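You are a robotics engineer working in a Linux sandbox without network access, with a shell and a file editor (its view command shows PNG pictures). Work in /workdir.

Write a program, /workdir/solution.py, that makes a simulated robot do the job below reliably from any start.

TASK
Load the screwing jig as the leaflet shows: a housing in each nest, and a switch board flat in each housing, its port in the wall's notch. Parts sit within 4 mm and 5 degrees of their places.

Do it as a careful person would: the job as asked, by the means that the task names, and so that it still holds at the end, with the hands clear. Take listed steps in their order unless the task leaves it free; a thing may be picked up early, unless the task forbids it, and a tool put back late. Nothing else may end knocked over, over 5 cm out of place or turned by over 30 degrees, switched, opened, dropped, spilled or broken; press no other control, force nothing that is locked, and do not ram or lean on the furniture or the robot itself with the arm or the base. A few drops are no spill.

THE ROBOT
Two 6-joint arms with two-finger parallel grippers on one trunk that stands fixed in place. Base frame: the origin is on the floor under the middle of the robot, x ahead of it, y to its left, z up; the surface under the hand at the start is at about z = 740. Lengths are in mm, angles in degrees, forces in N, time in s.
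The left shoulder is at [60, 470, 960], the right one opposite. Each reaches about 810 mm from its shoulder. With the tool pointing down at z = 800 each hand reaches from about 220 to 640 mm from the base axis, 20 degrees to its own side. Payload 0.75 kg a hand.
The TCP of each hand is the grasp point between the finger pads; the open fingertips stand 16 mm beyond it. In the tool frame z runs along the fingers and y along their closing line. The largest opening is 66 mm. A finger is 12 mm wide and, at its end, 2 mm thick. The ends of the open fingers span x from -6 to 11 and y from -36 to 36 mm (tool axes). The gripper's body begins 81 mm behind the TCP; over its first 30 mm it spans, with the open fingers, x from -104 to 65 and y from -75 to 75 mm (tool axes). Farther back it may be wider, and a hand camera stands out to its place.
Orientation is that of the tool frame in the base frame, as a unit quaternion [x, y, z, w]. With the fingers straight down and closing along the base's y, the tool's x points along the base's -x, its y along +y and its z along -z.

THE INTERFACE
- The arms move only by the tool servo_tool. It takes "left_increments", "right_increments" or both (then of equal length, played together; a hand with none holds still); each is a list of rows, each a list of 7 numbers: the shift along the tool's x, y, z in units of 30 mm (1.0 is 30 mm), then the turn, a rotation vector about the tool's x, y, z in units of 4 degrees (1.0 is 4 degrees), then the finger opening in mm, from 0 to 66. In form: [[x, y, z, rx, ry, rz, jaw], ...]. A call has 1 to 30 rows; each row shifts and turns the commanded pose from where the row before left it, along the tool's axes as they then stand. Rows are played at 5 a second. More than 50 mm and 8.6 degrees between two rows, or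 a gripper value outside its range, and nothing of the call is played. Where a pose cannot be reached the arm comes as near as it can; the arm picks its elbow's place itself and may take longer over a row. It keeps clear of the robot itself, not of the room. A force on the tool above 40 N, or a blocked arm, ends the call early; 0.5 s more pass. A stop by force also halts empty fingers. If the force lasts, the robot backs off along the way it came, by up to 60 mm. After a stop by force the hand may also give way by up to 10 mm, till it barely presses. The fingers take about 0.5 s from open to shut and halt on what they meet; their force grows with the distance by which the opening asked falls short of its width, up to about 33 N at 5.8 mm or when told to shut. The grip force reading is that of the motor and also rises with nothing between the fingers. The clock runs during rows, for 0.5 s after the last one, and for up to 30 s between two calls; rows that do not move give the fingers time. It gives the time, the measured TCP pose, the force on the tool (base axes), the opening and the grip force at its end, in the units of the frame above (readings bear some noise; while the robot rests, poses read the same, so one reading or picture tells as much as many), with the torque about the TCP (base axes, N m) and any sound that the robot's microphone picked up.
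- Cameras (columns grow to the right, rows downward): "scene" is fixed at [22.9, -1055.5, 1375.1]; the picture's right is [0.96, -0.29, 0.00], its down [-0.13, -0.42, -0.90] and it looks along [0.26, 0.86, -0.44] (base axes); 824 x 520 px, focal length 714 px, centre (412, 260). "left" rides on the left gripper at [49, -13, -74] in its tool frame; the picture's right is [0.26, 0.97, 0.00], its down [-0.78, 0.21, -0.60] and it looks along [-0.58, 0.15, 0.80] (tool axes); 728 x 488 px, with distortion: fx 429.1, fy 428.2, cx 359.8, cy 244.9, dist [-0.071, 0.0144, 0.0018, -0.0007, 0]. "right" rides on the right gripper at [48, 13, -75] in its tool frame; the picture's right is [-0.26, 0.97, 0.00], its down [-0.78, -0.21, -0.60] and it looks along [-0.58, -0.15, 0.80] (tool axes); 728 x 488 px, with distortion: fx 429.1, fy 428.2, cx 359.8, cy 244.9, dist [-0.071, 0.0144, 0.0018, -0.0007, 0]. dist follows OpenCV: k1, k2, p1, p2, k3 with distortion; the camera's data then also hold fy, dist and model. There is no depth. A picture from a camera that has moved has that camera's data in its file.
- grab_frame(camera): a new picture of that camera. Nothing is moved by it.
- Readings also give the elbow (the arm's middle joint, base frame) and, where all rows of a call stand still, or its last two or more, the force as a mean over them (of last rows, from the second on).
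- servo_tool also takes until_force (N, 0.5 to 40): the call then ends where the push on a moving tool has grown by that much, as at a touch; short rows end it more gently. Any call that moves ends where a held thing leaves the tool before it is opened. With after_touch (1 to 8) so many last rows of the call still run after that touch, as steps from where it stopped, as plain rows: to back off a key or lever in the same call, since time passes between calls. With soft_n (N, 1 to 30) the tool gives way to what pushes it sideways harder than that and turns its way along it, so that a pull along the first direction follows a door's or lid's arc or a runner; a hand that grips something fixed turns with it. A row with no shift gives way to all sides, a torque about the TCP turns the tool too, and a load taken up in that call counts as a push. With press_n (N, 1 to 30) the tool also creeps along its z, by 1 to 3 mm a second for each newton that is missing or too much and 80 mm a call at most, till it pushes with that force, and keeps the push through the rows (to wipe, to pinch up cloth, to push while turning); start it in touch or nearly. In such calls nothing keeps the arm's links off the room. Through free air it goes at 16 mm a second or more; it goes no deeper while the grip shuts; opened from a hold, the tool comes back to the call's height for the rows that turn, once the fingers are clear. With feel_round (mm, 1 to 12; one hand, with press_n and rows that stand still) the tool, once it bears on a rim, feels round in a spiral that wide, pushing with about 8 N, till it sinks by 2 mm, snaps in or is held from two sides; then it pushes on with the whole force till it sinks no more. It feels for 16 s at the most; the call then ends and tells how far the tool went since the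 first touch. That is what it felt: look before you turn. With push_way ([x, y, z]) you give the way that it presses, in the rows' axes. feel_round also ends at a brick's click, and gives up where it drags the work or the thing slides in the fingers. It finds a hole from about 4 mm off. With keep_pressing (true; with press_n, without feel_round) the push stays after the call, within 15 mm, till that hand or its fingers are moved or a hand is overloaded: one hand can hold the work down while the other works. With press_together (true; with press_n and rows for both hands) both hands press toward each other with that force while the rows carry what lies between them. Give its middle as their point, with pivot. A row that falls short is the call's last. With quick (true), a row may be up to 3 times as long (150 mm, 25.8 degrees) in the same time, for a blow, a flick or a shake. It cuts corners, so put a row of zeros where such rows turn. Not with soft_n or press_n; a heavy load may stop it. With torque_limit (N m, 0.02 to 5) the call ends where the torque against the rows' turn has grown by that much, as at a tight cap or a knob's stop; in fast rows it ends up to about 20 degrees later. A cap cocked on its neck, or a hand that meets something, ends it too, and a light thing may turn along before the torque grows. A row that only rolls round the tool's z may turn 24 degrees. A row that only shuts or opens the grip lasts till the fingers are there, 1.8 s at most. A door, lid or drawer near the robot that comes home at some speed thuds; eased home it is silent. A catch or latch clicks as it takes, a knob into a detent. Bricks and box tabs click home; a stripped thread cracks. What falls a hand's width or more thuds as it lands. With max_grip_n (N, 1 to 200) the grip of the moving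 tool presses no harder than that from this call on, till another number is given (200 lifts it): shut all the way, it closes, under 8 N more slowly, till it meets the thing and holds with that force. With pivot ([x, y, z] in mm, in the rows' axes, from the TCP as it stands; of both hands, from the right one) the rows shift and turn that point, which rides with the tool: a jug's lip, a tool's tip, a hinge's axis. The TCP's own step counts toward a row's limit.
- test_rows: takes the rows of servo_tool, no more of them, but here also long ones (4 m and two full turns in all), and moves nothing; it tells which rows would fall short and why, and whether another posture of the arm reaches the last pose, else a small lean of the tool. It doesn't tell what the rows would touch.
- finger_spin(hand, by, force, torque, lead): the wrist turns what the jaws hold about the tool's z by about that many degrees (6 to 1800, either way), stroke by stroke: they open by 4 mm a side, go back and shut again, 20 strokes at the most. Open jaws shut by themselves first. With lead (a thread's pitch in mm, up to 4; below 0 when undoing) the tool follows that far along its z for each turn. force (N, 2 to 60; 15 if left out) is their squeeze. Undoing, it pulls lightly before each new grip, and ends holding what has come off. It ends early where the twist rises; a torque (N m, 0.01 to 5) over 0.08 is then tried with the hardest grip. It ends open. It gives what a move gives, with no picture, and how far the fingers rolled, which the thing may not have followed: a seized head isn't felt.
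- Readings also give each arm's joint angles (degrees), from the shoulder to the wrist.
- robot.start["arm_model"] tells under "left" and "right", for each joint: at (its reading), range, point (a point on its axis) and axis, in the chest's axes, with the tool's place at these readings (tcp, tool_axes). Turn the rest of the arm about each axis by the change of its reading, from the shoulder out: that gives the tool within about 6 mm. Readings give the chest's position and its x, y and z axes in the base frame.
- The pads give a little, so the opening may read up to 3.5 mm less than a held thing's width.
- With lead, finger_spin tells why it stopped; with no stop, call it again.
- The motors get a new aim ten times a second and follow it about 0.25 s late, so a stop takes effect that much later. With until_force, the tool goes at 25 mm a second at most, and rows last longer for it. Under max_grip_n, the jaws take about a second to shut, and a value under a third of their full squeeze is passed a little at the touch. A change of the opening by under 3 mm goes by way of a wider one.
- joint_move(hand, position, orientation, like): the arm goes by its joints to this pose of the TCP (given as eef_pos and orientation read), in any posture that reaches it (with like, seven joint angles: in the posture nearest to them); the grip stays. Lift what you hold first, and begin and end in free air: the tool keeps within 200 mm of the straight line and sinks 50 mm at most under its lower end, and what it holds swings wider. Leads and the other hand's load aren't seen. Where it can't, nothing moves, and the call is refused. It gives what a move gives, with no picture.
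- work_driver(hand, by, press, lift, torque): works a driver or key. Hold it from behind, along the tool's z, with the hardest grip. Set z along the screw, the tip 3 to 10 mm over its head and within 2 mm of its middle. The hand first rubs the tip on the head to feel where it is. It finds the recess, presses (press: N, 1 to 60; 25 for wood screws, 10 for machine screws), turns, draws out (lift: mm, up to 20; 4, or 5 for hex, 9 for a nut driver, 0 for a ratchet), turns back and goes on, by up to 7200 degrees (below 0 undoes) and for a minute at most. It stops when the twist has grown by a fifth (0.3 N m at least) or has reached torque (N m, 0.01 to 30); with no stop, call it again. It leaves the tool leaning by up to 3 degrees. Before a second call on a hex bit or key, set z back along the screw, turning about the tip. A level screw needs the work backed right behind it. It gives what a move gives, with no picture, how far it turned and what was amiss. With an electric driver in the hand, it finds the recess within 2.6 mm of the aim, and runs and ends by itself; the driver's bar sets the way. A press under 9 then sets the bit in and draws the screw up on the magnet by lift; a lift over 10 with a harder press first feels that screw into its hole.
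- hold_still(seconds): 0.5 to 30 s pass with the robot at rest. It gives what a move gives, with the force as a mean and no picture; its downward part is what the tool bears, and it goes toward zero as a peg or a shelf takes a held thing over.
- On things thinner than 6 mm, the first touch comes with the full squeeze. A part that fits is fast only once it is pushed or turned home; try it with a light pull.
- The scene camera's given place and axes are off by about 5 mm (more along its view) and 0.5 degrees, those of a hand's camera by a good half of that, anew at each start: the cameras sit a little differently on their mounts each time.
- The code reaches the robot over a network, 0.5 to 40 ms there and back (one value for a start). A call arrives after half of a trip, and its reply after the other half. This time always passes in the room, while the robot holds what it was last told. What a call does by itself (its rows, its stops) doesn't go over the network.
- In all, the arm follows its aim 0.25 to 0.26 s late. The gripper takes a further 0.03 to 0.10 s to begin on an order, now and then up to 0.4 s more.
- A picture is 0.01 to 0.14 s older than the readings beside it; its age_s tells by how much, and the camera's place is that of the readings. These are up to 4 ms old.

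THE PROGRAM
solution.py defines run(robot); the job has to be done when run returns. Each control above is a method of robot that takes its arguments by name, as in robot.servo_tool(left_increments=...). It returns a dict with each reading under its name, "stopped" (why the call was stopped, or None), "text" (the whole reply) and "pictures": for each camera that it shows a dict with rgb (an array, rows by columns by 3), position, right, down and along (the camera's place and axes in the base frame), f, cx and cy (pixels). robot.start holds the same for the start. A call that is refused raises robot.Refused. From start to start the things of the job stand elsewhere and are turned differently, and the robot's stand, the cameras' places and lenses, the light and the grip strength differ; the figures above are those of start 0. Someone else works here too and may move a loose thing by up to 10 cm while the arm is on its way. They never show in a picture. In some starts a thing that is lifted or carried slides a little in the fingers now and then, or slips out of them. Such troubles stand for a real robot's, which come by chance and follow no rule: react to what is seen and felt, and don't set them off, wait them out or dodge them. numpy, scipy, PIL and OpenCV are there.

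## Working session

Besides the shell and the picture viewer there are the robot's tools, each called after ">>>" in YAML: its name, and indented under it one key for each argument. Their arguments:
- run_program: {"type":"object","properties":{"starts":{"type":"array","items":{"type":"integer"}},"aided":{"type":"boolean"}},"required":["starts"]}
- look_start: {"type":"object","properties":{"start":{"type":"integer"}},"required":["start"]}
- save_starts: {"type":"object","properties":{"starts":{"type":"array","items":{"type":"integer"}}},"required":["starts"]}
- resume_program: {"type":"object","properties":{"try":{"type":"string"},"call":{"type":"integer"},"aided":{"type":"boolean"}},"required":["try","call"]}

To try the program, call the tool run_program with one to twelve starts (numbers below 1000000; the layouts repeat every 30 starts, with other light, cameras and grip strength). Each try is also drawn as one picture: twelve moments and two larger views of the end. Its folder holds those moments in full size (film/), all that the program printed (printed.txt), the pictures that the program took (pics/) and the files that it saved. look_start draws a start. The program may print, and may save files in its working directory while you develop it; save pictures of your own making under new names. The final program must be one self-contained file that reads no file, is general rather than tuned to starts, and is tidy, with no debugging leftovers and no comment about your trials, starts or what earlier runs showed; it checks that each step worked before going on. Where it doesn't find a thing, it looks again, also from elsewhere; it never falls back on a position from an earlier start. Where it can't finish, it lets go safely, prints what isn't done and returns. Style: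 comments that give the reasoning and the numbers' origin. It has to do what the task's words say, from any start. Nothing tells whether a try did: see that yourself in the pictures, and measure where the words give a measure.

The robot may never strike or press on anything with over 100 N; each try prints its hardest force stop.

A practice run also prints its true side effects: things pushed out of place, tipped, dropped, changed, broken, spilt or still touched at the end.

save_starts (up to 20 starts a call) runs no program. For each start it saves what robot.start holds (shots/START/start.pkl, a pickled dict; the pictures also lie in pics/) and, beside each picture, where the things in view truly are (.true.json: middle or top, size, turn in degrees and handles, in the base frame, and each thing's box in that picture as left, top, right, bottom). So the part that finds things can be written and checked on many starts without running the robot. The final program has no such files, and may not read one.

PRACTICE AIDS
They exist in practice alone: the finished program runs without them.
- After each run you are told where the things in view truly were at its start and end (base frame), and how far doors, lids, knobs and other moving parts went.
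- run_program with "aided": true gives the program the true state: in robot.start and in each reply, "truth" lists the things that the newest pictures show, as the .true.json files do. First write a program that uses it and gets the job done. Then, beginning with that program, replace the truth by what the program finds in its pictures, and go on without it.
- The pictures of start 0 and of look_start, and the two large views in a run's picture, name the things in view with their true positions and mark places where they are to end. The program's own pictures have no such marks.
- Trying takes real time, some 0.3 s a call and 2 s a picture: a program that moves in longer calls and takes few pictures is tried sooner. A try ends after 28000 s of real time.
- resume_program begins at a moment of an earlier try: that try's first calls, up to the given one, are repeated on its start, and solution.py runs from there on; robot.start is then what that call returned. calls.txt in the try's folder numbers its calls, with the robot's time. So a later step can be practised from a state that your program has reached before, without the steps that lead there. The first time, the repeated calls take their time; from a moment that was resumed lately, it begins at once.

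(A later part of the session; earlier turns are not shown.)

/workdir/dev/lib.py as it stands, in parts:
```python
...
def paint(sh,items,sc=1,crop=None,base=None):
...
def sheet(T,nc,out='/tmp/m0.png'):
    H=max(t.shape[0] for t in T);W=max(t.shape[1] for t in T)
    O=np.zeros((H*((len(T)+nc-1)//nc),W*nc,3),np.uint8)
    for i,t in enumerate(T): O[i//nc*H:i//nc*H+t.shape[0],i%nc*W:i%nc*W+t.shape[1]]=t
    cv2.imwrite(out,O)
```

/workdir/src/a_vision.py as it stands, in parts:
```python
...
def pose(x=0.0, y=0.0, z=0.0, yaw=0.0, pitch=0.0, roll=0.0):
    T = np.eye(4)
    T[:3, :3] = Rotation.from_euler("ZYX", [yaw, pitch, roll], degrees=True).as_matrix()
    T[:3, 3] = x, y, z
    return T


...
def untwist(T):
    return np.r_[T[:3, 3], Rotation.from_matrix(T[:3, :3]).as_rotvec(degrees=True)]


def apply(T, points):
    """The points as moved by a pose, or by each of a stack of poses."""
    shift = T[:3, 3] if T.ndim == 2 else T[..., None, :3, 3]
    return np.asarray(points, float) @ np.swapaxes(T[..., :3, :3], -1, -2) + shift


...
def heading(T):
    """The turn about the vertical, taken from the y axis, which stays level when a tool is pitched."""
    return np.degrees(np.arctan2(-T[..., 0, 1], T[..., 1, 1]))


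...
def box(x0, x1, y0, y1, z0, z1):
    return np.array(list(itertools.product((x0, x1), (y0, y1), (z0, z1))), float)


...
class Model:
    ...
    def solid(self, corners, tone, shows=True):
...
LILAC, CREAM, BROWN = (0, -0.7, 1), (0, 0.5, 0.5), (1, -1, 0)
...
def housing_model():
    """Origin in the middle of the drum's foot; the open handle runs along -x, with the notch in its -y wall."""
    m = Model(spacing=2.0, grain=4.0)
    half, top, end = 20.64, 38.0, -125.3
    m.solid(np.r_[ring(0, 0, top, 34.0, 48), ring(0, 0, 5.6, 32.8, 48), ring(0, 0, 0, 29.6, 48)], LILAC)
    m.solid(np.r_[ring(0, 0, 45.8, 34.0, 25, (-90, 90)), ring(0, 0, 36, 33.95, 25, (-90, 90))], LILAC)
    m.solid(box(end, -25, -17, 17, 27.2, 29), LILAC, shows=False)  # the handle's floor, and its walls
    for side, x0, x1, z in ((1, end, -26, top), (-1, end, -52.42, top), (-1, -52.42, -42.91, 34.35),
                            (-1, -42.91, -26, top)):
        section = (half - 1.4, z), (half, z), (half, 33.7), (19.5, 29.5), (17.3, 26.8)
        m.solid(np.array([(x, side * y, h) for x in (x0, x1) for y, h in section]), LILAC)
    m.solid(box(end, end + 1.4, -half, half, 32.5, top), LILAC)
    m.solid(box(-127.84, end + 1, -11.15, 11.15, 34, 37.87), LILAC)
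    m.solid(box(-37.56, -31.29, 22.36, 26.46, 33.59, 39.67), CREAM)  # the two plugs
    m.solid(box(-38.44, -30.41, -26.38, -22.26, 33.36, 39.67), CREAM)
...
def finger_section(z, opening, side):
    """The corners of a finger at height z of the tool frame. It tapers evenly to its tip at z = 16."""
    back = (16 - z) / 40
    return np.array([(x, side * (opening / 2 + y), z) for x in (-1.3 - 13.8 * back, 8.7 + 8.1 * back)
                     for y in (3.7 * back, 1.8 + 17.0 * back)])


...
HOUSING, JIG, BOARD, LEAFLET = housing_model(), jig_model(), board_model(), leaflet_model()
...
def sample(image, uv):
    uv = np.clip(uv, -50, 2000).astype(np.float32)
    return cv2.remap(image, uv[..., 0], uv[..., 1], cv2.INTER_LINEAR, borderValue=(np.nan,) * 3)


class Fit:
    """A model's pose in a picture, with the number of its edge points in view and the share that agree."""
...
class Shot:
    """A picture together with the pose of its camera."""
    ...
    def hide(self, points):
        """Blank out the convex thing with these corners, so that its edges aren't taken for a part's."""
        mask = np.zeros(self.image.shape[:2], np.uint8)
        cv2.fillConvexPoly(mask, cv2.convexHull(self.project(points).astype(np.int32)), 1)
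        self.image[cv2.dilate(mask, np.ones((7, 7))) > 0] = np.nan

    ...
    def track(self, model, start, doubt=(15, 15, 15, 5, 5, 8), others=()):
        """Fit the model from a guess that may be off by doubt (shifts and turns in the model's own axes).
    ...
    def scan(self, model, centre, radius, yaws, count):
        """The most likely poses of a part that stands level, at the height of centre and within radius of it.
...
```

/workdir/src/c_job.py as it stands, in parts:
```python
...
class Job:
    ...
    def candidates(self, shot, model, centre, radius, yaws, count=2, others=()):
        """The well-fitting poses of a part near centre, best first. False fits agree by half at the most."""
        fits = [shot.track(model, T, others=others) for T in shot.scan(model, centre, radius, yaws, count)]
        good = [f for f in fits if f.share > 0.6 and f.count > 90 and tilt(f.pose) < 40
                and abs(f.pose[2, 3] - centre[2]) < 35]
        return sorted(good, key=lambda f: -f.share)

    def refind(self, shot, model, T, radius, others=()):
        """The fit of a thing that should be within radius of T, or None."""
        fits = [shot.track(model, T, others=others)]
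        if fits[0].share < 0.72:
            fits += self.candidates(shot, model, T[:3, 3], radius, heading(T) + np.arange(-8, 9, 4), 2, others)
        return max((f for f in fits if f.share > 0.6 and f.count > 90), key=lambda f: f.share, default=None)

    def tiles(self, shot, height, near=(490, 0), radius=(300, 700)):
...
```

View /tmp/m0.png

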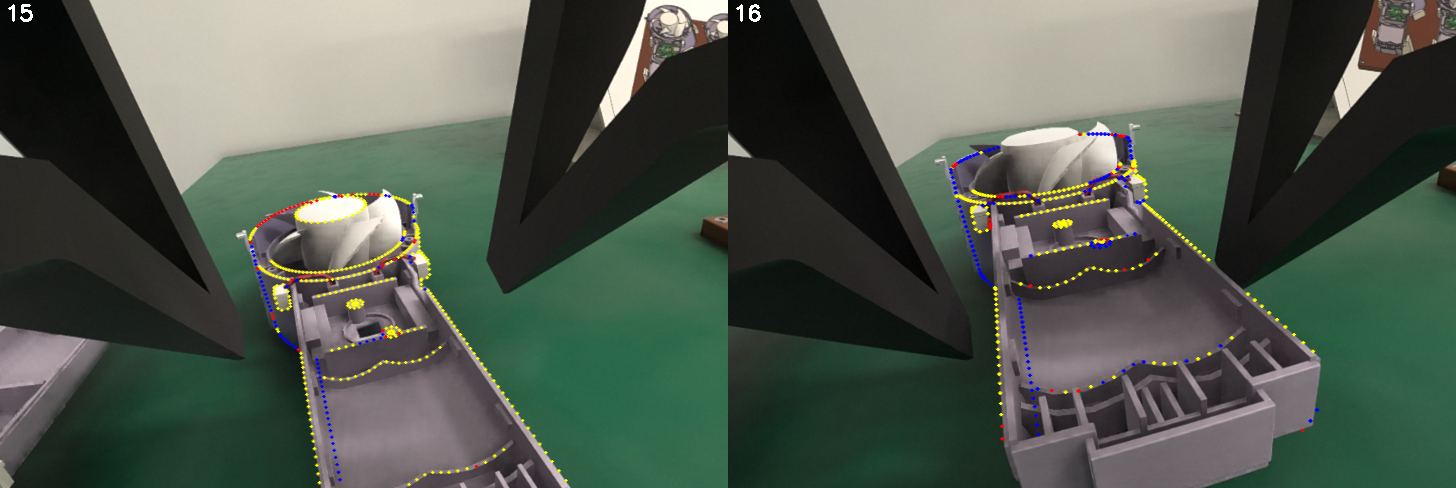

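```bash
cd /workdir; grep -v '~' runs/021_start42/log.txt | awk '/> shift housing 1/{n++} n>=7' | awk '/> load board/{exit} 1' | grep -v 'see_\|# shot\|> look\|> travel\|< pick\|< carry' | cut -c1-140 | head -70
```

```text
  > shift housing 1
   > plan housing H[444.8 112.2 738.1  10.9  -0.4  -0.3] 1
   < plan (right, [-82.8   0.   41.7   0.  -30.    0. ], None)
   > sight_place right housing 1 [-82.8   0.   41.7   0.  -30.    0. ]
     . c102 t181 r19 [ 339.4 -217.2  862.6    3.1  -30.     0.3] err [ 1.9 -2.1  0.9] r314 F [4.0, 6.7, -2.8] w 60.2  
    . c104 t183 r5 [ 338.  -216.2  811.5    2.9  -29.9   -0.2] err [-0.1 -0.5 -0.2] r310 F [-0.2, -0.5, 3.0] w 60.2  
   < sight_place [ 420.  -210.5  750.     3.1   -0.    -0. ]
   > pick right housing H[444.8 112.2 738.1  10.9  -0.4  -0.3] [-82.8   0.   41.7   0.  -30.    0. ]
     . c106 t188 r20 [359.7  99.7 860.1  10.9 -30.5  -0.3] err [-3.5  3.1  0.9] r595 F [-6.2, -19.3, 0.5] w 60.2  
    < look (shot44, (H[444.  111.5 740.   10.4   0.    0. ]))
    . c108 t190 r8 [361.2  96.8 805.9  11.6 -29.9  -0.2] err [-1.4  0.3 -0.8] r586 F [0.4, 2.7, 2.7] w 60.2  
    . c110 t192 r6 [366.1  96.2 780.9  10.4 -30.4  -0.2] err [ 2.8 -0.1  1.9] r588 F [-3.4, -7.0, 3.8] w 60.2  
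    . c112 t194 r2 [366.2  96.6 779.9  10.4 -30.5   0. ] r588 F [2.2, 7.4, 3.4] w 41.6  
    . c113 t196 r4 [366.6  96.2 788.8   9.9 -30.6   0.1] err [ 0.4 -0.4 -1.1] r588 F [6.3, 16.8, -5.2] w 41.6  
   > carry right housing H[446.1 112.3 746.3  11.5  -0.6  -0.1] [-48.2   2.   77.8  -1.7  30.   -0.7] [ 420.  -210.5  774.     3.1   -0.    
     . c116 t207 r35 [ 340.9 -216.5  817.9    2.2  -29.6    0. ] err [ 1.4 -1.5  0.6] r313 F [3.0, 6.3, -4.7] w 41.6  
   > set_housing right H[ 421.  -211.2  773.9    3.7    0.5    0. ] [-48.    2.2  77.9  -1.7  30.1  -0.8] [ 420.  -210.5  750.     3.1   -0.
    . c118 t212 r3 [ 338.7 -216.4  809.4    1.6  -30.    -0.3] err [-0.8 -1.4  0.1] r312 F [1.2, -0.1, 3.0] w 41.6  
    . c119 t213 r2 [ 340.1 -213.3  809.7    1.5  -30.6    0.4] err [0.6 1.7 0.4] r313 F [-1.1, -0.7, 3.5] w 41.6  
    . c120 t214 r2 [ 339.1 -215.5  808.3    1.5  -29.7    0.2] err [-0.4 -0.5 -1. ] r312 F [1.2, 4.7, -4.5] w 41.6  
    . c122 t219 r8 [ 338.5 -215.   793.     1.9  -30.1   -0.1] err [-0.9  0.   1.7] r312 F [0.3, -0.3, 2.0] w 41.3  
    . c123 t220 r2 [ 338.6 -215.3  792.9    1.8  -30.2   -0.2] r312 F [-0.6, -1.1, 3.3] w 60.5  
    . c124 t222 r10 [ 338.9 -214.7  862.8    1.6  -30.5   -0.2] err [ 0.3  0.6 -0.1] r321 F [1.7, -0.5, -5.8] w 60.5  
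   > check housing 1 shot50
CHECK housing 1 True ('[-1.8 -1.  -1.5 -0.3 -0.6 -0.8]', 0.81)
 > load housing 2
  > shift housing 2
   > plan housing H[ 306.4  208.8  740.9 -179.2   -0.7   -0.1] 2
   < plan (left, [-61.3   0.   42.    0.   -0.    0. ], [270.  -4. 740. 180.   0.   0.])
   . c126 t226 r1 [ 338.8 -214.4  870.5    1.5  -30.1   -0.1] err [-0.1  0.3  0.5] r324 F [0.5, -0.6, -6.3] w 60.5  
    . c127 t230 r17 [ 305.6 -423.2  984.3    0.1   -0.1    0.1] err [ 1.9 -0.1 -1.7] r337 F [-0.3, 0.8, -4.7] w 60.5  
   > sight_spot left H[ 306.4  208.8  740.9 -179.2   -0.7   -0.1] [-61.3   0.   42.    0.   -0.    0. ] [270.  -4. 740. 180.   0.   0.]
     . c129 t242 l51 [ 334.3   -1.7  891.6 -179.5   -0.1   -0.1] err [ 3.   2.3 -0.4] r565 F [-8.9, 14.0, -1.2] w 59.9  
    < look (shot51, ())
   < sight_spot [270.  -4. 740. 180.   0.   0.]
   > pick left housing H[ 306.4  208.8  740.9 -179.2   -0.7   -0.1] [-61.3   0.   42.    0.   -0.    0. ]
     . c131 t248 l14 [ 366.9  208.2  864.2 -179.2   -0.8   -0.2] err [-1.3 -1.4  2.1] r426 F [7.7, -7.3, -2.5] w 59.9  
    < look (shot52, (H[ 314.   211.6  740.  -177.7    0.     0. ]))
    . c133 t251 l9 [ 374.1  213.2  806.5 -178.3    0.1   -0.1] err [-1.1 -0.9 -0.5] r412 F [-0.1, -0.5, 2.9] w 59.9  
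    . c135 t252 l4 [ 376.9  215.1  779.3 -177.5    0.1   -0.2] err [ 0.9 -0.1  0.2] r411 F [0.0, -1.2, 3.3] w 59.9  
    . c137 t254 l2 [ 377.   215.8  779.1 -177.    -0.1    0. ] r411 F [-2.1, 0.6, 4.8] w 41.3  
    . c138 t256 l6 [ 376.7  215.2  787.6 -177.    -0.5   -0.2] err [-0.3 -0.6 -1.5] r413 F [-0.7, -0.6, -5.9] w 41.3  
   > carry left housing H[ 314.4  211.9  746.2 -176.6   -0.7   -0.2] [-62.    0.2  42.   -0.5  -0.2  -0. ] [270.  -4. 764. 180.   0.   0.]
     . c140 t262 l26 [333.1  -1.7 806.3 179.4   0.3  -0. ] err [1.3 2.6 0.1] r549 F [-7.8, 14.2, 2.1] w 41.3  
   > set_housing left H[271.4  -1.2 764.  179.9   0.1  -0. ] [-62.    0.2  42.   -0.5  -0.3   0. ] [270.  -4. 740. 180.   0.   0.]
    . c142 t263 l2 [332.6  -4.3 797.3 179.5   0.3  -0.3] err [ 0.8  0.  -0.9] r551 F [-6.9, 12.3, 1.7] w 41.3  
    . c144 t265 l6 [332.2  -4.5 783.  179.7   0.6  -0. ] err [ 0.4 -0.2  2.7] r549 F [0.1, -0.4, 2.5] w 41.3  
    . c145 t266 l2 [330.9  -5.4 782.1 179.9   0.3   0.2] r549 F [1.2, -1.2, 3.0] w 60.2  
    . c146 t268 l9 [331.   -5.8 849.7 179.3   0.3  -0. ] err [ 0.1 -0.4 -2.4] r557 F [1.1, -1.9, -4.4] w 60.2  
  > shift housing 2
   > plan housing H[ 270.6   -4.2  740.4 -179.9    0.3   -0.1] 2
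   < plan (right, [-61.3   0.   42.    0.   -0.    0. ], None)
   . c147 t269 l1 [330.4  -5.6 870.7 179.3   0.5   0.1] err [-0.6  0.2  0.7] r560 F [0.0, -0.2, -4.8] w 60.2  
    . c149 t280 l51 [301.1 421.9 984.9  -0.   -0.2  -0.7] err [-2.6 -1.  -1.1] r342 F [-0.1, 0.3, -4.7] w 60.2  
   > sight_place right housing 2 [-61.3   0.   42.    0.   -0.    0. ]
     . c150 t285 r21 [ 362.7 -118.3  862.5    1.9    0.2   -0.1] err [-1.8 -0.1  0.5] r479 F [-6.3, -8.0, 0.2] w 60.5  
    . c152 t287 r5 [ 359.9 -126.5  813.8    1.9   -0.    -0.1] err [-1.1  1.3  1.8] r462 F [0.1, 0.9, 3.7] w 60.5  
   < sight_place [ 421.3 -124.9  750.     2.8    0.     0. ]
   > pick right housing H[ 270.6   -4.2  740.4 -179.9    0.3   -0.1] [-61.3   0.   42.    0.   -0.    0. ]
     . c155 t297 r43 [332.3  -5.2 860.4 179.8   0.4   0. ] err [ 0.6 -1.  -2.3] r551 F [-7.5, -12.5, -0.4] w 60.5  
    < look (shot60, (H[270.6 -12.  740.  179.9   0.    0. ]))
    . c157 t300 r8 [ 330.3  -11.9  809.7 -179.5   -0.2    0.3] err [-1.6  0.2  2.7] r536 F [-0.1, 1.1, 2.6] w 60.5  
    . c158 t301 r2 [ 333.   -13.9  804.6 -179.8   -0.1   -0.2] err [ 1.1 -1.8 -2.4] r533 F [1.2, 3.5, 2.7] w 60.5  
    . c160 t303 r7 [ 330.5  -14.3  780.3 -179.9   -0.4    0.5] err [-0.4 -2.   0.1] r533 F [-5.1, -11.6, 2.4] w 60.5  
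    . c162 t304 r2 [ 330.5  -14.   779.9 -179.9   -0.4    0.4] r533 F [-3.2, -6.0, 3.1] w 41.3  
    . c163 t306 r5 [331.1 -11.2 791.4 180.    0.   -0.1] err [0.6 2.8 1.5] r534 F [0.5, -0.4, -5.9] w 41.3  
   > carry right housing H[269.1 -10.  749.  178.9  -0.6  -0.4] [-62.   -1.2  42.3   1.1  -0.7   0.3] [ 421.3 -124.9  774.     2.8    0.    
     . c166 t316 r49 [ 360.7 -128.3  816.1    4.     0.7    0.4] err [ 0.9 -0.1 -0.9] r462 F [-1.6, -1.6, 2.4] w 41.3  
   > set_housing right H[ 421.9 -124.8  773.     3.     0.2    0.1] [-61.8  -1.2  42.3   1.1  -0.5   0.3] [ 421.3 -124.9  750.     2.8    0.
    . c168 t318 r2 [ 358.7 -127.7  810.     4.2    1.     0.1] err [-1.2  0.5  1.1] r462 F [0.4, -0.5, 2.2] w 41.3  
```

```bash
cd /workdir; grep -B14 '!! sight_place' runs/021_start37/log.txt | cut -c1-150; echo; grep -B14 "!! pick the fingers didn't get" runs/021_start45/log.txt | cut -c1-150
```

```text
    > overview 1
     > travel right [ 308.5 -120.4  852.    -5.8    0.     0. ]
      . c169 t367 r27 [ 308.8 -120.2  854.5   -5.8    0.3   -0.1] err [0.3 0.2 2.5] r432 F [4.2, 5.3, -3.5] w 65.9  
     # shot 59 c170 right askew [-4.  -1.6  0. ] sunk 2.4
        ~ J fit[ 318.3 -118.5  753.4   -5.2    1.1   -0.3] n154 0.75 sd[0.1  0.11 0.23 0.12 0.17 0.09]
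     < see_jig True
       ~ H fit[ 363.9 -122.   748.9   -5.1   -0.3   -0.2] n415 0.86 sd[0.16 0.16 0.12 0.22 0.17 0.07]
     > check housing 1 shot59
        ~ H fit[ 363.9 -122.   748.9   -5.1   -0.3   -0.2] n415 0.86 sd[0.16 0.16 0.12 0.22 0.17 0.07]
CHECK housing 1 True ('[-2.2  0.1 -1.1 -0.2 -0.3  0.1]', 0.86)
        ~ H fit[ 363.9 -122.   748.9   -5.1   -0.3   -0.2] n415 0.86 sd[0.16 0.16 0.12 0.22 0.17 0.07]
     < see_nested True
     > check board 1 shot59
CHECK board 1 False None
   !! sight_place its place wasn't where it had been seen

       ~ B fit[ 313.7 -377.5  756.7    4.9    0.6   -0.7] n315 0.92 sd[0.1  0.17 0.4  0.54 0.59 0.2 ]
       ~ B fit[ 253.4 -383.   758.1    5.2    0.9   -1.5] n346 0.92 sd[0.07 0.13 0.33 0.52 0.5  0.17]
    < look (shot47, (B[ 253.4 -383.   758.1    5.2    0.9   -1.5], B[ 374.3 -372.1  755.4    5.     0.4   -0.6], B[ 313.7 -377.5  756.7    4.9    0.6 
    > travel right [ 307.  -362.6  804.8   94.9    0.7    0.6]
     . c130 t263 r5 [ 304.  -363.5  803.7   95.2    1.2    1.1] err [-3.  -0.9 -1.2] r271 F [-6.6, -3.9, 2.2] w 16.0  
    . c131 t265 r4 [ 307.9 -361.1  787.    95.1    0.7    0.5] err [0.9 1.5 1.1] r271 F [-0.3, 0.4, 3.3] w 16.0  
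    . c132 t266 r1 [ 308.8 -363.   785.9   94.7    0.4    0.5] err [ 1.8 -0.4  0. ] r270 F [0.5, 3.0, 3.7] w 16.0  
    . c133 t266 r2 [ 308.3 -362.   785.6   95.1    0.6    0.4] err [ 1.3  0.6 -0.3] r270 F [3.6, -1.0, -0.3] w 16.0  
    . c134 t267 r2 [ 307.  -362.8  786.9   95.1    0.7    0.5] err [ 0.  -0.2  1. ] r269 F [5.8, 2.6, -5.8] w 16.0  
    # shot 48 c135 right askew [1.1 1.5 0. ] sunk 1.5
      ~ B fit[ 316.1 -376.2  755.7    5.1    0.9   -0.5] n327 0.92 sd[0.05 0.07 0.18 0.42 0.39 0.13]
    . c136 t269 r4 [ 305.8 -363.   774.1   94.8    0.6    1.4] err [-3.6 -1.6  1.1] r270 F [-10.5, -3.9, 20.2] w 14.8  
    # shot 49 c137 right askew [1.1 1.5 0. ] sunk 1.5
      ~ B fit[ 316.2 -376.   755.1    5.1    1.    -0.8] n296 0.93 sd[0.04 0.06 0.15 0.39 0.35 0.12]
   !! pick the fingers didn't get down beside it
```

```bash
cd /workdir; grep -B26 '!! sight_place' runs/021_start37/log.txt | cut -c1-150 | head -12; echo; grep -v '~' runs/021_start40/log.txt | grep '> shift\|< plan\|> plan\|< look\|^Nest\|> seek\|> survey' | cut -c1-190 | head -48
```

```text
   > check board 0 shot57
      ~ B fit[ 313.1 -212.   783.6   -6.1    0.3   -0.8] n315 0.89 sd[0.04 0.07 0.2  0.45 0.42 0.13]
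CHECK board 0 True ('[ 0.8  0.3 -0.3 -0.8  0.3 -0.3]', 0.89)
 > load board 1
  > shift board 1
   > plan board B[ 253.9 -320.5  755.9   -6.    -1.1   -1. ] 1
   < plan (right, [-5.6 15.2 17.3 90.  -0.   0. ], None)
   > sight_place right board 1 [-5.6 15.2 17.3 90.  -0.   0. ]
    > travel right [ 317.2 -107.   846.2   84.2   -0.     0. ]
     . c167 t360 r8 [ 317.  -107.7  844.5   84.6    0.1   -0.3] err [-0.2 -0.7 -1.7] r444 F [-4.8, -7.6, 2.2] w 16.4  
    # shot 58 c168 right askew [-4.  -1.6  0. ] sunk 2.4
    < see_nested False

 > survey housing
  < look (shot1, ())
  < look (shot2, (H[399.  291.9 740.   -1.9   0.    0. ], H[363.3 198.3 741.4   1.1   0.   -0.3], H[390.6  95.7 741.8  63.8   0.5  -0.3]))
  > shift housing 0
   > plan housing H[390.6  95.7 741.8  63.8   0.5  -0.3] 0
   < plan (right, [-64.1   0.   42.4   0.  -10.    0. ], None)
    < look (shot5, (H[393.1  85.8 740.   59.5   0.    0. ]))
  > shift housing 1
   > plan housing H[363.3 198.3 741.4   1.1   0.   -0.3] 1
   < plan (left, [-61.3   0.   42.    0.   -0.    0. ], [370.  92. 740.  80.   0.   0.])
    < look (shot12, (H[366.1 190.2 738.6   1.1  -0.    0.5], H[401.2 283.6 738.1  -1.8   0.2   0.2]))
    < look (shot13, (H[368.  199.3 740.    1.9   0.    0. ], H[402.9 293.4 739.4  -1.3  -0.6   0.1]))
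Nest 2, housing: it was moved while the hand came down.
  > shift housing 1
   > plan housing H[368.  199.3 740.    1.9   0.    0. ] 1
   < plan (left, [-61.3   0.   42.    0.   -0.    0. ], [390. 124. 740.  40.   0.   0.])
    < look (shot15, (H[337.8 128.9 740.   23.6   0.    0. ]))
Nest 2, housing: the spot for setting it down isn't free.
  > shift housing 1
   > plan housing H[337.8 128.9 740.   23.6   0.    0. ] 1
   < plan (left, [-61.3   0.   42.    0.   -0.    0. ], [330.  92. 740. 100.   0.   0.])
    < look (shot16, (H[337.7 126.8 739.1  23.1   0.    0.2], H[401.3 284.2 738.3  -1.7   0.1   0.3]))
    < look (shot17, (H[335.8 133.4 740.   23.7   0.    0. ]))
  > shift housing 1
   > plan housing H[331.2  91.6 738.4 100.2   0.4  -0.3] 1
   < plan (right, [-64.1   0.   42.4   0.  -10.    0. ], None)
    < look (shot25, (H[333.4  91.3 740.   95.2   0.    0. ]))
  > shift housing 2
   > plan housing H[368.  199.3 740.    1.9   0.    0. ] 2
   < plan (left, [-61.3   0.   42.    0.   -0.    0. ], [370.  92. 740.  80.   0.   0.])
    < look (shot32, (H[401.4 282.6 740.   -1.5   0.    0. ]))
    < look (shot33, (H[402.  293.5 740.   -1.1   0.    0. ]))
Nest 3, housing: it isn't where it was.
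  > shift housing 2
   > plan housing H[402.  293.5 740.   -1.1   0.    0. ] 2
   < plan (left, [-61.3   0.   42.    0.   -0.    0. ], [390. 124. 740.  40.   0.   0.])
    < look (shot34, ())
    < look (shot35, (H[409.  293.7 740.   -0.5   0.    0. ]))
  > shift housing 2
   > plan housing H[390.  121.6 739.4  40.1   0.1  -0.4] 2
   < plan (right, [-67.    0.   42.3   0.  -20.    0. ], None)
    < look (shot43, (H[388.  117.7 740.   35.4   0.    0. ]))
  > shift board 0
    < look (shot50, (B[ 250.2 -324.7  757.9   -1.8    0.6    0.1], B[ 309.7 -326.5  759.2   -2.    -0.    -0.3], B[ 369.3 -328.3  759.2   -1.7   -0.8   -0.1]))
   > plan board B[ 309.7 -326.5  759.2   -2.    -0.    -0.3] 0
   < plan (right, [-5.6 15.2 17.3 90.  -0.   0. ], None)
    < look (shot52, (B[ 374.6 -328.3  756.    -1.6   -0.4   -0.8], B[ 253.6 -325.   756.2   -1.4   -0.2   -1.8], B[ 314.  -326.6  755.9   -1.7   -0.5   -1.1]))
  > shift board 1
```

```bash
cd /workdir/dev; cat > tr.py <<'E'
from lib import *
def load(run,n):
    run=glob.glob(f'/workdir/runs/{run}*')[0]; r={r['n']:r for r in pickle.load(open(run+'/shots.pkl','rb'))}[n]
    rgb=cv2.imread(run+'/s%03d.png'%n)[...,::-1]; sh=Shot({**r['pic'],'rgb':rgb},r['tool']@r['mount'])
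    for sd in (-1,1): sh.hide(apply(r['tool'],np.vstack([finger_section(z,r['opening'],sd) for z in range(16,-65,-8)])))
    return sh,r,rgb
def u(T): return np.r_[T[:3, 3], Rotation.from_matrix(T[:3, :3]).as_euler('ZYX', degrees=True)]
M=dict(H=HOUSING,J=JIG,B=BOARD,L=LEAFLET)
if __name__=='__main__':
    O=[]
    for n in sys.argv[2:]:
        sh,r,rgb=load(sys.argv[1],int(n))
        for k,T,c,s,S in r['fits'][:8]: print(n,k,u(sh.camera@S),'->',u(sh.camera@T),c,round(s,2))
        k,T,c,s,S=r['fits'][0]; O+=[paint(sh,[(M[k],sh.camera@S)],base=rgb),paint(sh,[(M[k],sh.camera@T)],base=rgb)]
    sheet(O,2)
E
python3 tr.py 021_start37 58
```

```text
58 H [ 374.46 -127.04  750.     -5.75    0.     -0.  ] -> [ 372.02 -124.07  740.43   -5.9     5.71    0.75] 418 0.19
58 H [ 366.46 -119.04  750.     -1.75    0.     -0.  ] -> [ 363.04 -122.1   747.72   -1.99    6.68   -1.35] 369 0.34
58 H [ 390.46 -123.04  750.     -1.75    0.     -0.  ] -> [ 392.4  -126.09  752.56   -4.77    0.15   -0.59] 437 0.19
```

View /tmp/m0.png

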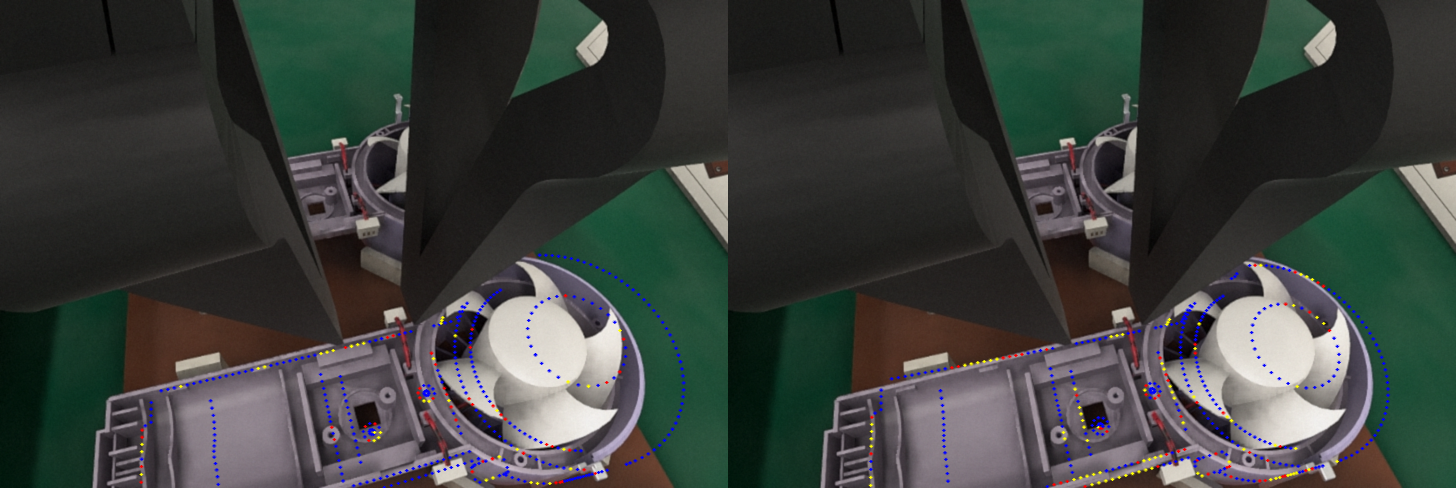

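```bash
cd /workdir/dev; cat > slides.py <<'E'
import sys,glob,re,numpy as np
np.set_printoptions(suppress=True,precision=1)
n=0
for run in sorted(sum((glob.glob(f'/workdir/runs/{a}*') for a in sys.argv[1:]),[])):
    last=None; kind=''; where=''
    for l in open(run+'/log.txt'):
        if m:=re.search(r'> (pick|carry|set_housing|set_board)',l): where=m[1]
        if m:=re.search(r'> pick \w+ (\w+) [HB]\[[^]]*\] \[([^]]*)\]',l): kind=m[1]; last=None; g=np.array(m[2].split(),float); n+=1
        if 'left the tool' in l and l.lstrip().startswith('. c'): print(run[-11:],kind,where,'LOST',l.strip()[:70])
        if m:=re.search(r'< see_held \[([^]]*)\]',l):
            v=np.array(m[1].split(),float)
            if last is None:
                p=v[5] if kind=='board' else v[4]
                if abs(abs(p)-abs(g[4]))>4: print(run[-11:],kind,'at pick',v,'lean',g[4])
            elif where!='set_board' and np.abs((v-last+180)%360-180).max()>2: print(run[-11:],kind,where,v-last)
            last=v
print(n,'picks')
E
python3 slides.py 019 020 021
```

```text
020_start33 board at pick [15.6 -5.6 14.4 90.  -0.  16.9] lean -6.0
020_start33 board set_board LOST . c245 t453 r8 [417.5 -25.1 808.3  85.5 -17.2  -0.4] err [ 0.4  0.2 -8
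020_start33 board pick LOST . c282 t492 r4 [411.8 -18.3 802.5  86.  -10.8   0.2] err [-0.7  0.3 -8
020_start43 housing carry [ 1.6 -0.3  3.4  0.4  2.7 -0.4]
020_start43 board pick LOST . c259 t528 r4 [ 450.  -274.2  774.2   80.4  -23.2    0.1] err [-0.4  
021_start40 housing carry [ 6.6 -1.8  7.6  0.9  7.4  1.1]
021_start41 housing carry [ 1.4 -0.3  2.8  0.3  2.4 -0.3]
021_start41 housing carry [ 1.5 -0.7  3.   0.4  2.4  0.3]
021_start44 housing carry [ 1.6 -0.6  2.1  0.3  1.9  0.4]
021_start44 board carry [-0.2 -0.1  1.1 -0.6  0.3 -3.5]
021_start45 housing carry [ 4.5 -1.5 12.4 -1.6  7.5  5.5]
021_start45 housing carry [ 2.7  0.2  4.9 -0.3  4.1  0.2]
181 picks
```

```bash
cd /workdir; python3 - <<'E'
def rep(a,b,n=1):
    global s
    assert s.count(a)==n,(s.count(a),a); s=s.replace(a,b)
p='src/a_vision.py'; s=open(p).read()
rep("m.solid(box(end, -25, -17, 17, 27.2, 29), LILAC, shows=False)","m.solid(box(end, -25, -17.7, 17.7, 27.4, 29), LILAC, shows=False)")
open(p,'w').write(s)
p='src/c_job.py'; s=open(p).read()
rep('''        fits = [shot.track(model, T, others=others)]
        if fits[0].share < 0.72:
            fits += self.candidates(shot, model, T[:3, 3], radius, heading(T) + np.arange(-8, 9, 4), 2, others)
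        return max((f for f in fits if f.share > 0.6 and f.count > 90), key=lambda f: f.share, default=None)
''','''        around = (T @ pose(*np.multiply(cell, 1.5 * model.grain))
                  for cell in sorted(itertools.product(range(-3, 4), range(-2, 3)), key=norm)[1:])
        scanned = shot.scan(model, T[:3, 3], radius, heading(T) + np.arange(-8, 9, 4), 2)
        best = Fit(T, share=0.52)
        for start in itertools.chain([T], scanned, around):
            fit = shot.track(model, start, others=others)
            if fit.count > 90 and fit.share > best.share:
                best = fit
            if best.share > 0.72:
                break
        return best if best.count else None
''')
open(p,'w').write(s)
E
cd dev; cat > t7.py <<'E'
# refind robustness on recorded shots
from tr import *
import random
random.seed(1); rng=np.random.default_rng(0); J=Job.__new__(Job); cases=[]
for run in sorted(glob.glob('/workdir/runs/02[01]*')):
    for r in pickle.load(open(run+'/shots.pkl','rb')):
        for k in 'HBJ':
            f=[f for f in r['fits'] if f[0]==k and f[3]>.6 and f[2]>140 and norm(f[1][:3,3])<260 and norm((f[1]-f[4])[:3,3])<15]
            if f: cases.append((run[14:],r['n'],k,max(f,key=lambda f:f[3])))
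for k,sd,rad in (('H',8,30),('B',2.2,6),('J',9,40)):
    C=random.sample([c for c in cases if c[2]==k],int(sys.argv[1])); ok=0; t=time.time(); far=[]
    for run,n,_,f in C:
        sh,r,_=load(run,n); T=sh.camera@f[1]
        S=T@pose(*rng.normal(0,1,6)*(sd,sd,sd/3,2,1.5,1.5)); g=J.refind(sh,M[k],S,rad)
        e=g and untwist(inv(T)@g.pose)
        if g and norm(e[:3])<3: ok+=1
        else: print(k,run,n,'was %.2f'%f[3],untwist(inv(T)@S)[:3].round(0),g and (e.round(1),round(g.share,2),g.count))
        if len(far)<25:
            a=rng.uniform(0,7); d=rng.uniform(45,90); S=T@pose(d*np.cos(a),d*np.sin(a),0,rng.uniform(-20,20)); g=J.refind(sh,M[k],S,rad)
            far.append(g and (round(float(g.share),2),int(norm((g.pose-T)[:3,3]))))
    print(k,ok,len(C),'%.2fs'%((time.time()-t)/len(C)),[x for x in far if x])
E
python3 t7.py 100
```

```text
H 100 100 0.89s []
B 100 100 0.17s []
J 021_start37 46 was 0.83 [  2. -21.   1.] None
J 020_start43 39 was 0.81 [8. 2. 1.] None
J 020_start30 46 was 0.85 [ 3. 11.  3.] None
J 021_start44 80 was 0.82 [ 7.  9. -7.] None
J 021_start38 93 was 0.84 [-2.  5.  2.] None
J 021_start40 81 was 0.88 [-3. -1.  0.] None
J 021_start42 50 was 0.81 [ 1. 14. -2.] None
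J 021_start45 81 was 0.85 [-9.  8.  3.] None
J 020_start30 91 was 0.85 [ 7.  3. -2.] None
J 021_start46 49 was 0.87 [-2.  4. -1.] None
J 021_start41 27 was 0.91 [ 2. -0. -6.] None
J 021_start47 77 was 0.82 [-2. -6. -1.] None
J 021_start34 57 was 0.83 [-17.  13.   3.] None
J 020_start31 77 was 0.86 [-9. 14. -4.] None
J 020_start33 109 was 0.85 [-10.   7.   2.] None
J 021_start38 56 was 0.89 [ 5. -9.  0.] None
J 020_start31 78 was 0.85 [10. 12. -1.] None
J 021_start38 90 was 0.80 [-6. -1. -1.] None
J 021_start36 46 was 0.82 [ 7. -7. -3.] None
J 020_start58 92 was 0.82 [  4. -22.   4.] None
J 021_start40 82 was 0.80 [-7.  6. -2.] None
J 021_start42 66 was 0.88 [-0. 12.  3.] None
J 020_start32 43 was 0.90 [-8. 10. -6.] None
J 020_start58 38 was 0.86 [-15.  -8.   1.] None
J 020_start31 44 was 0.80 [ 4. -6. -4.] None
J 021_start37 30 was 0.76 [ 9.  7. -1.] None
J 020_start33 107 was 0.79 [  3. -17.   2.] None
J 020_start33 40 was 0.83 [-1. 13.  1.] None
J 021_start37 81 was 0.88 [ 5. 17. -2.] None
J 021_start41 75 was 0.84 [ 1. 11.  2.] None
J 021_start38 92 was 0.85 [ -1. -14.  -0.] None
J 69 100 2.69s [(0.66, 90), (0.59, 0), (0.66, 0), (0.9, 0), (0.61, 0), (0.61, 90), (0.66, 90)]
```

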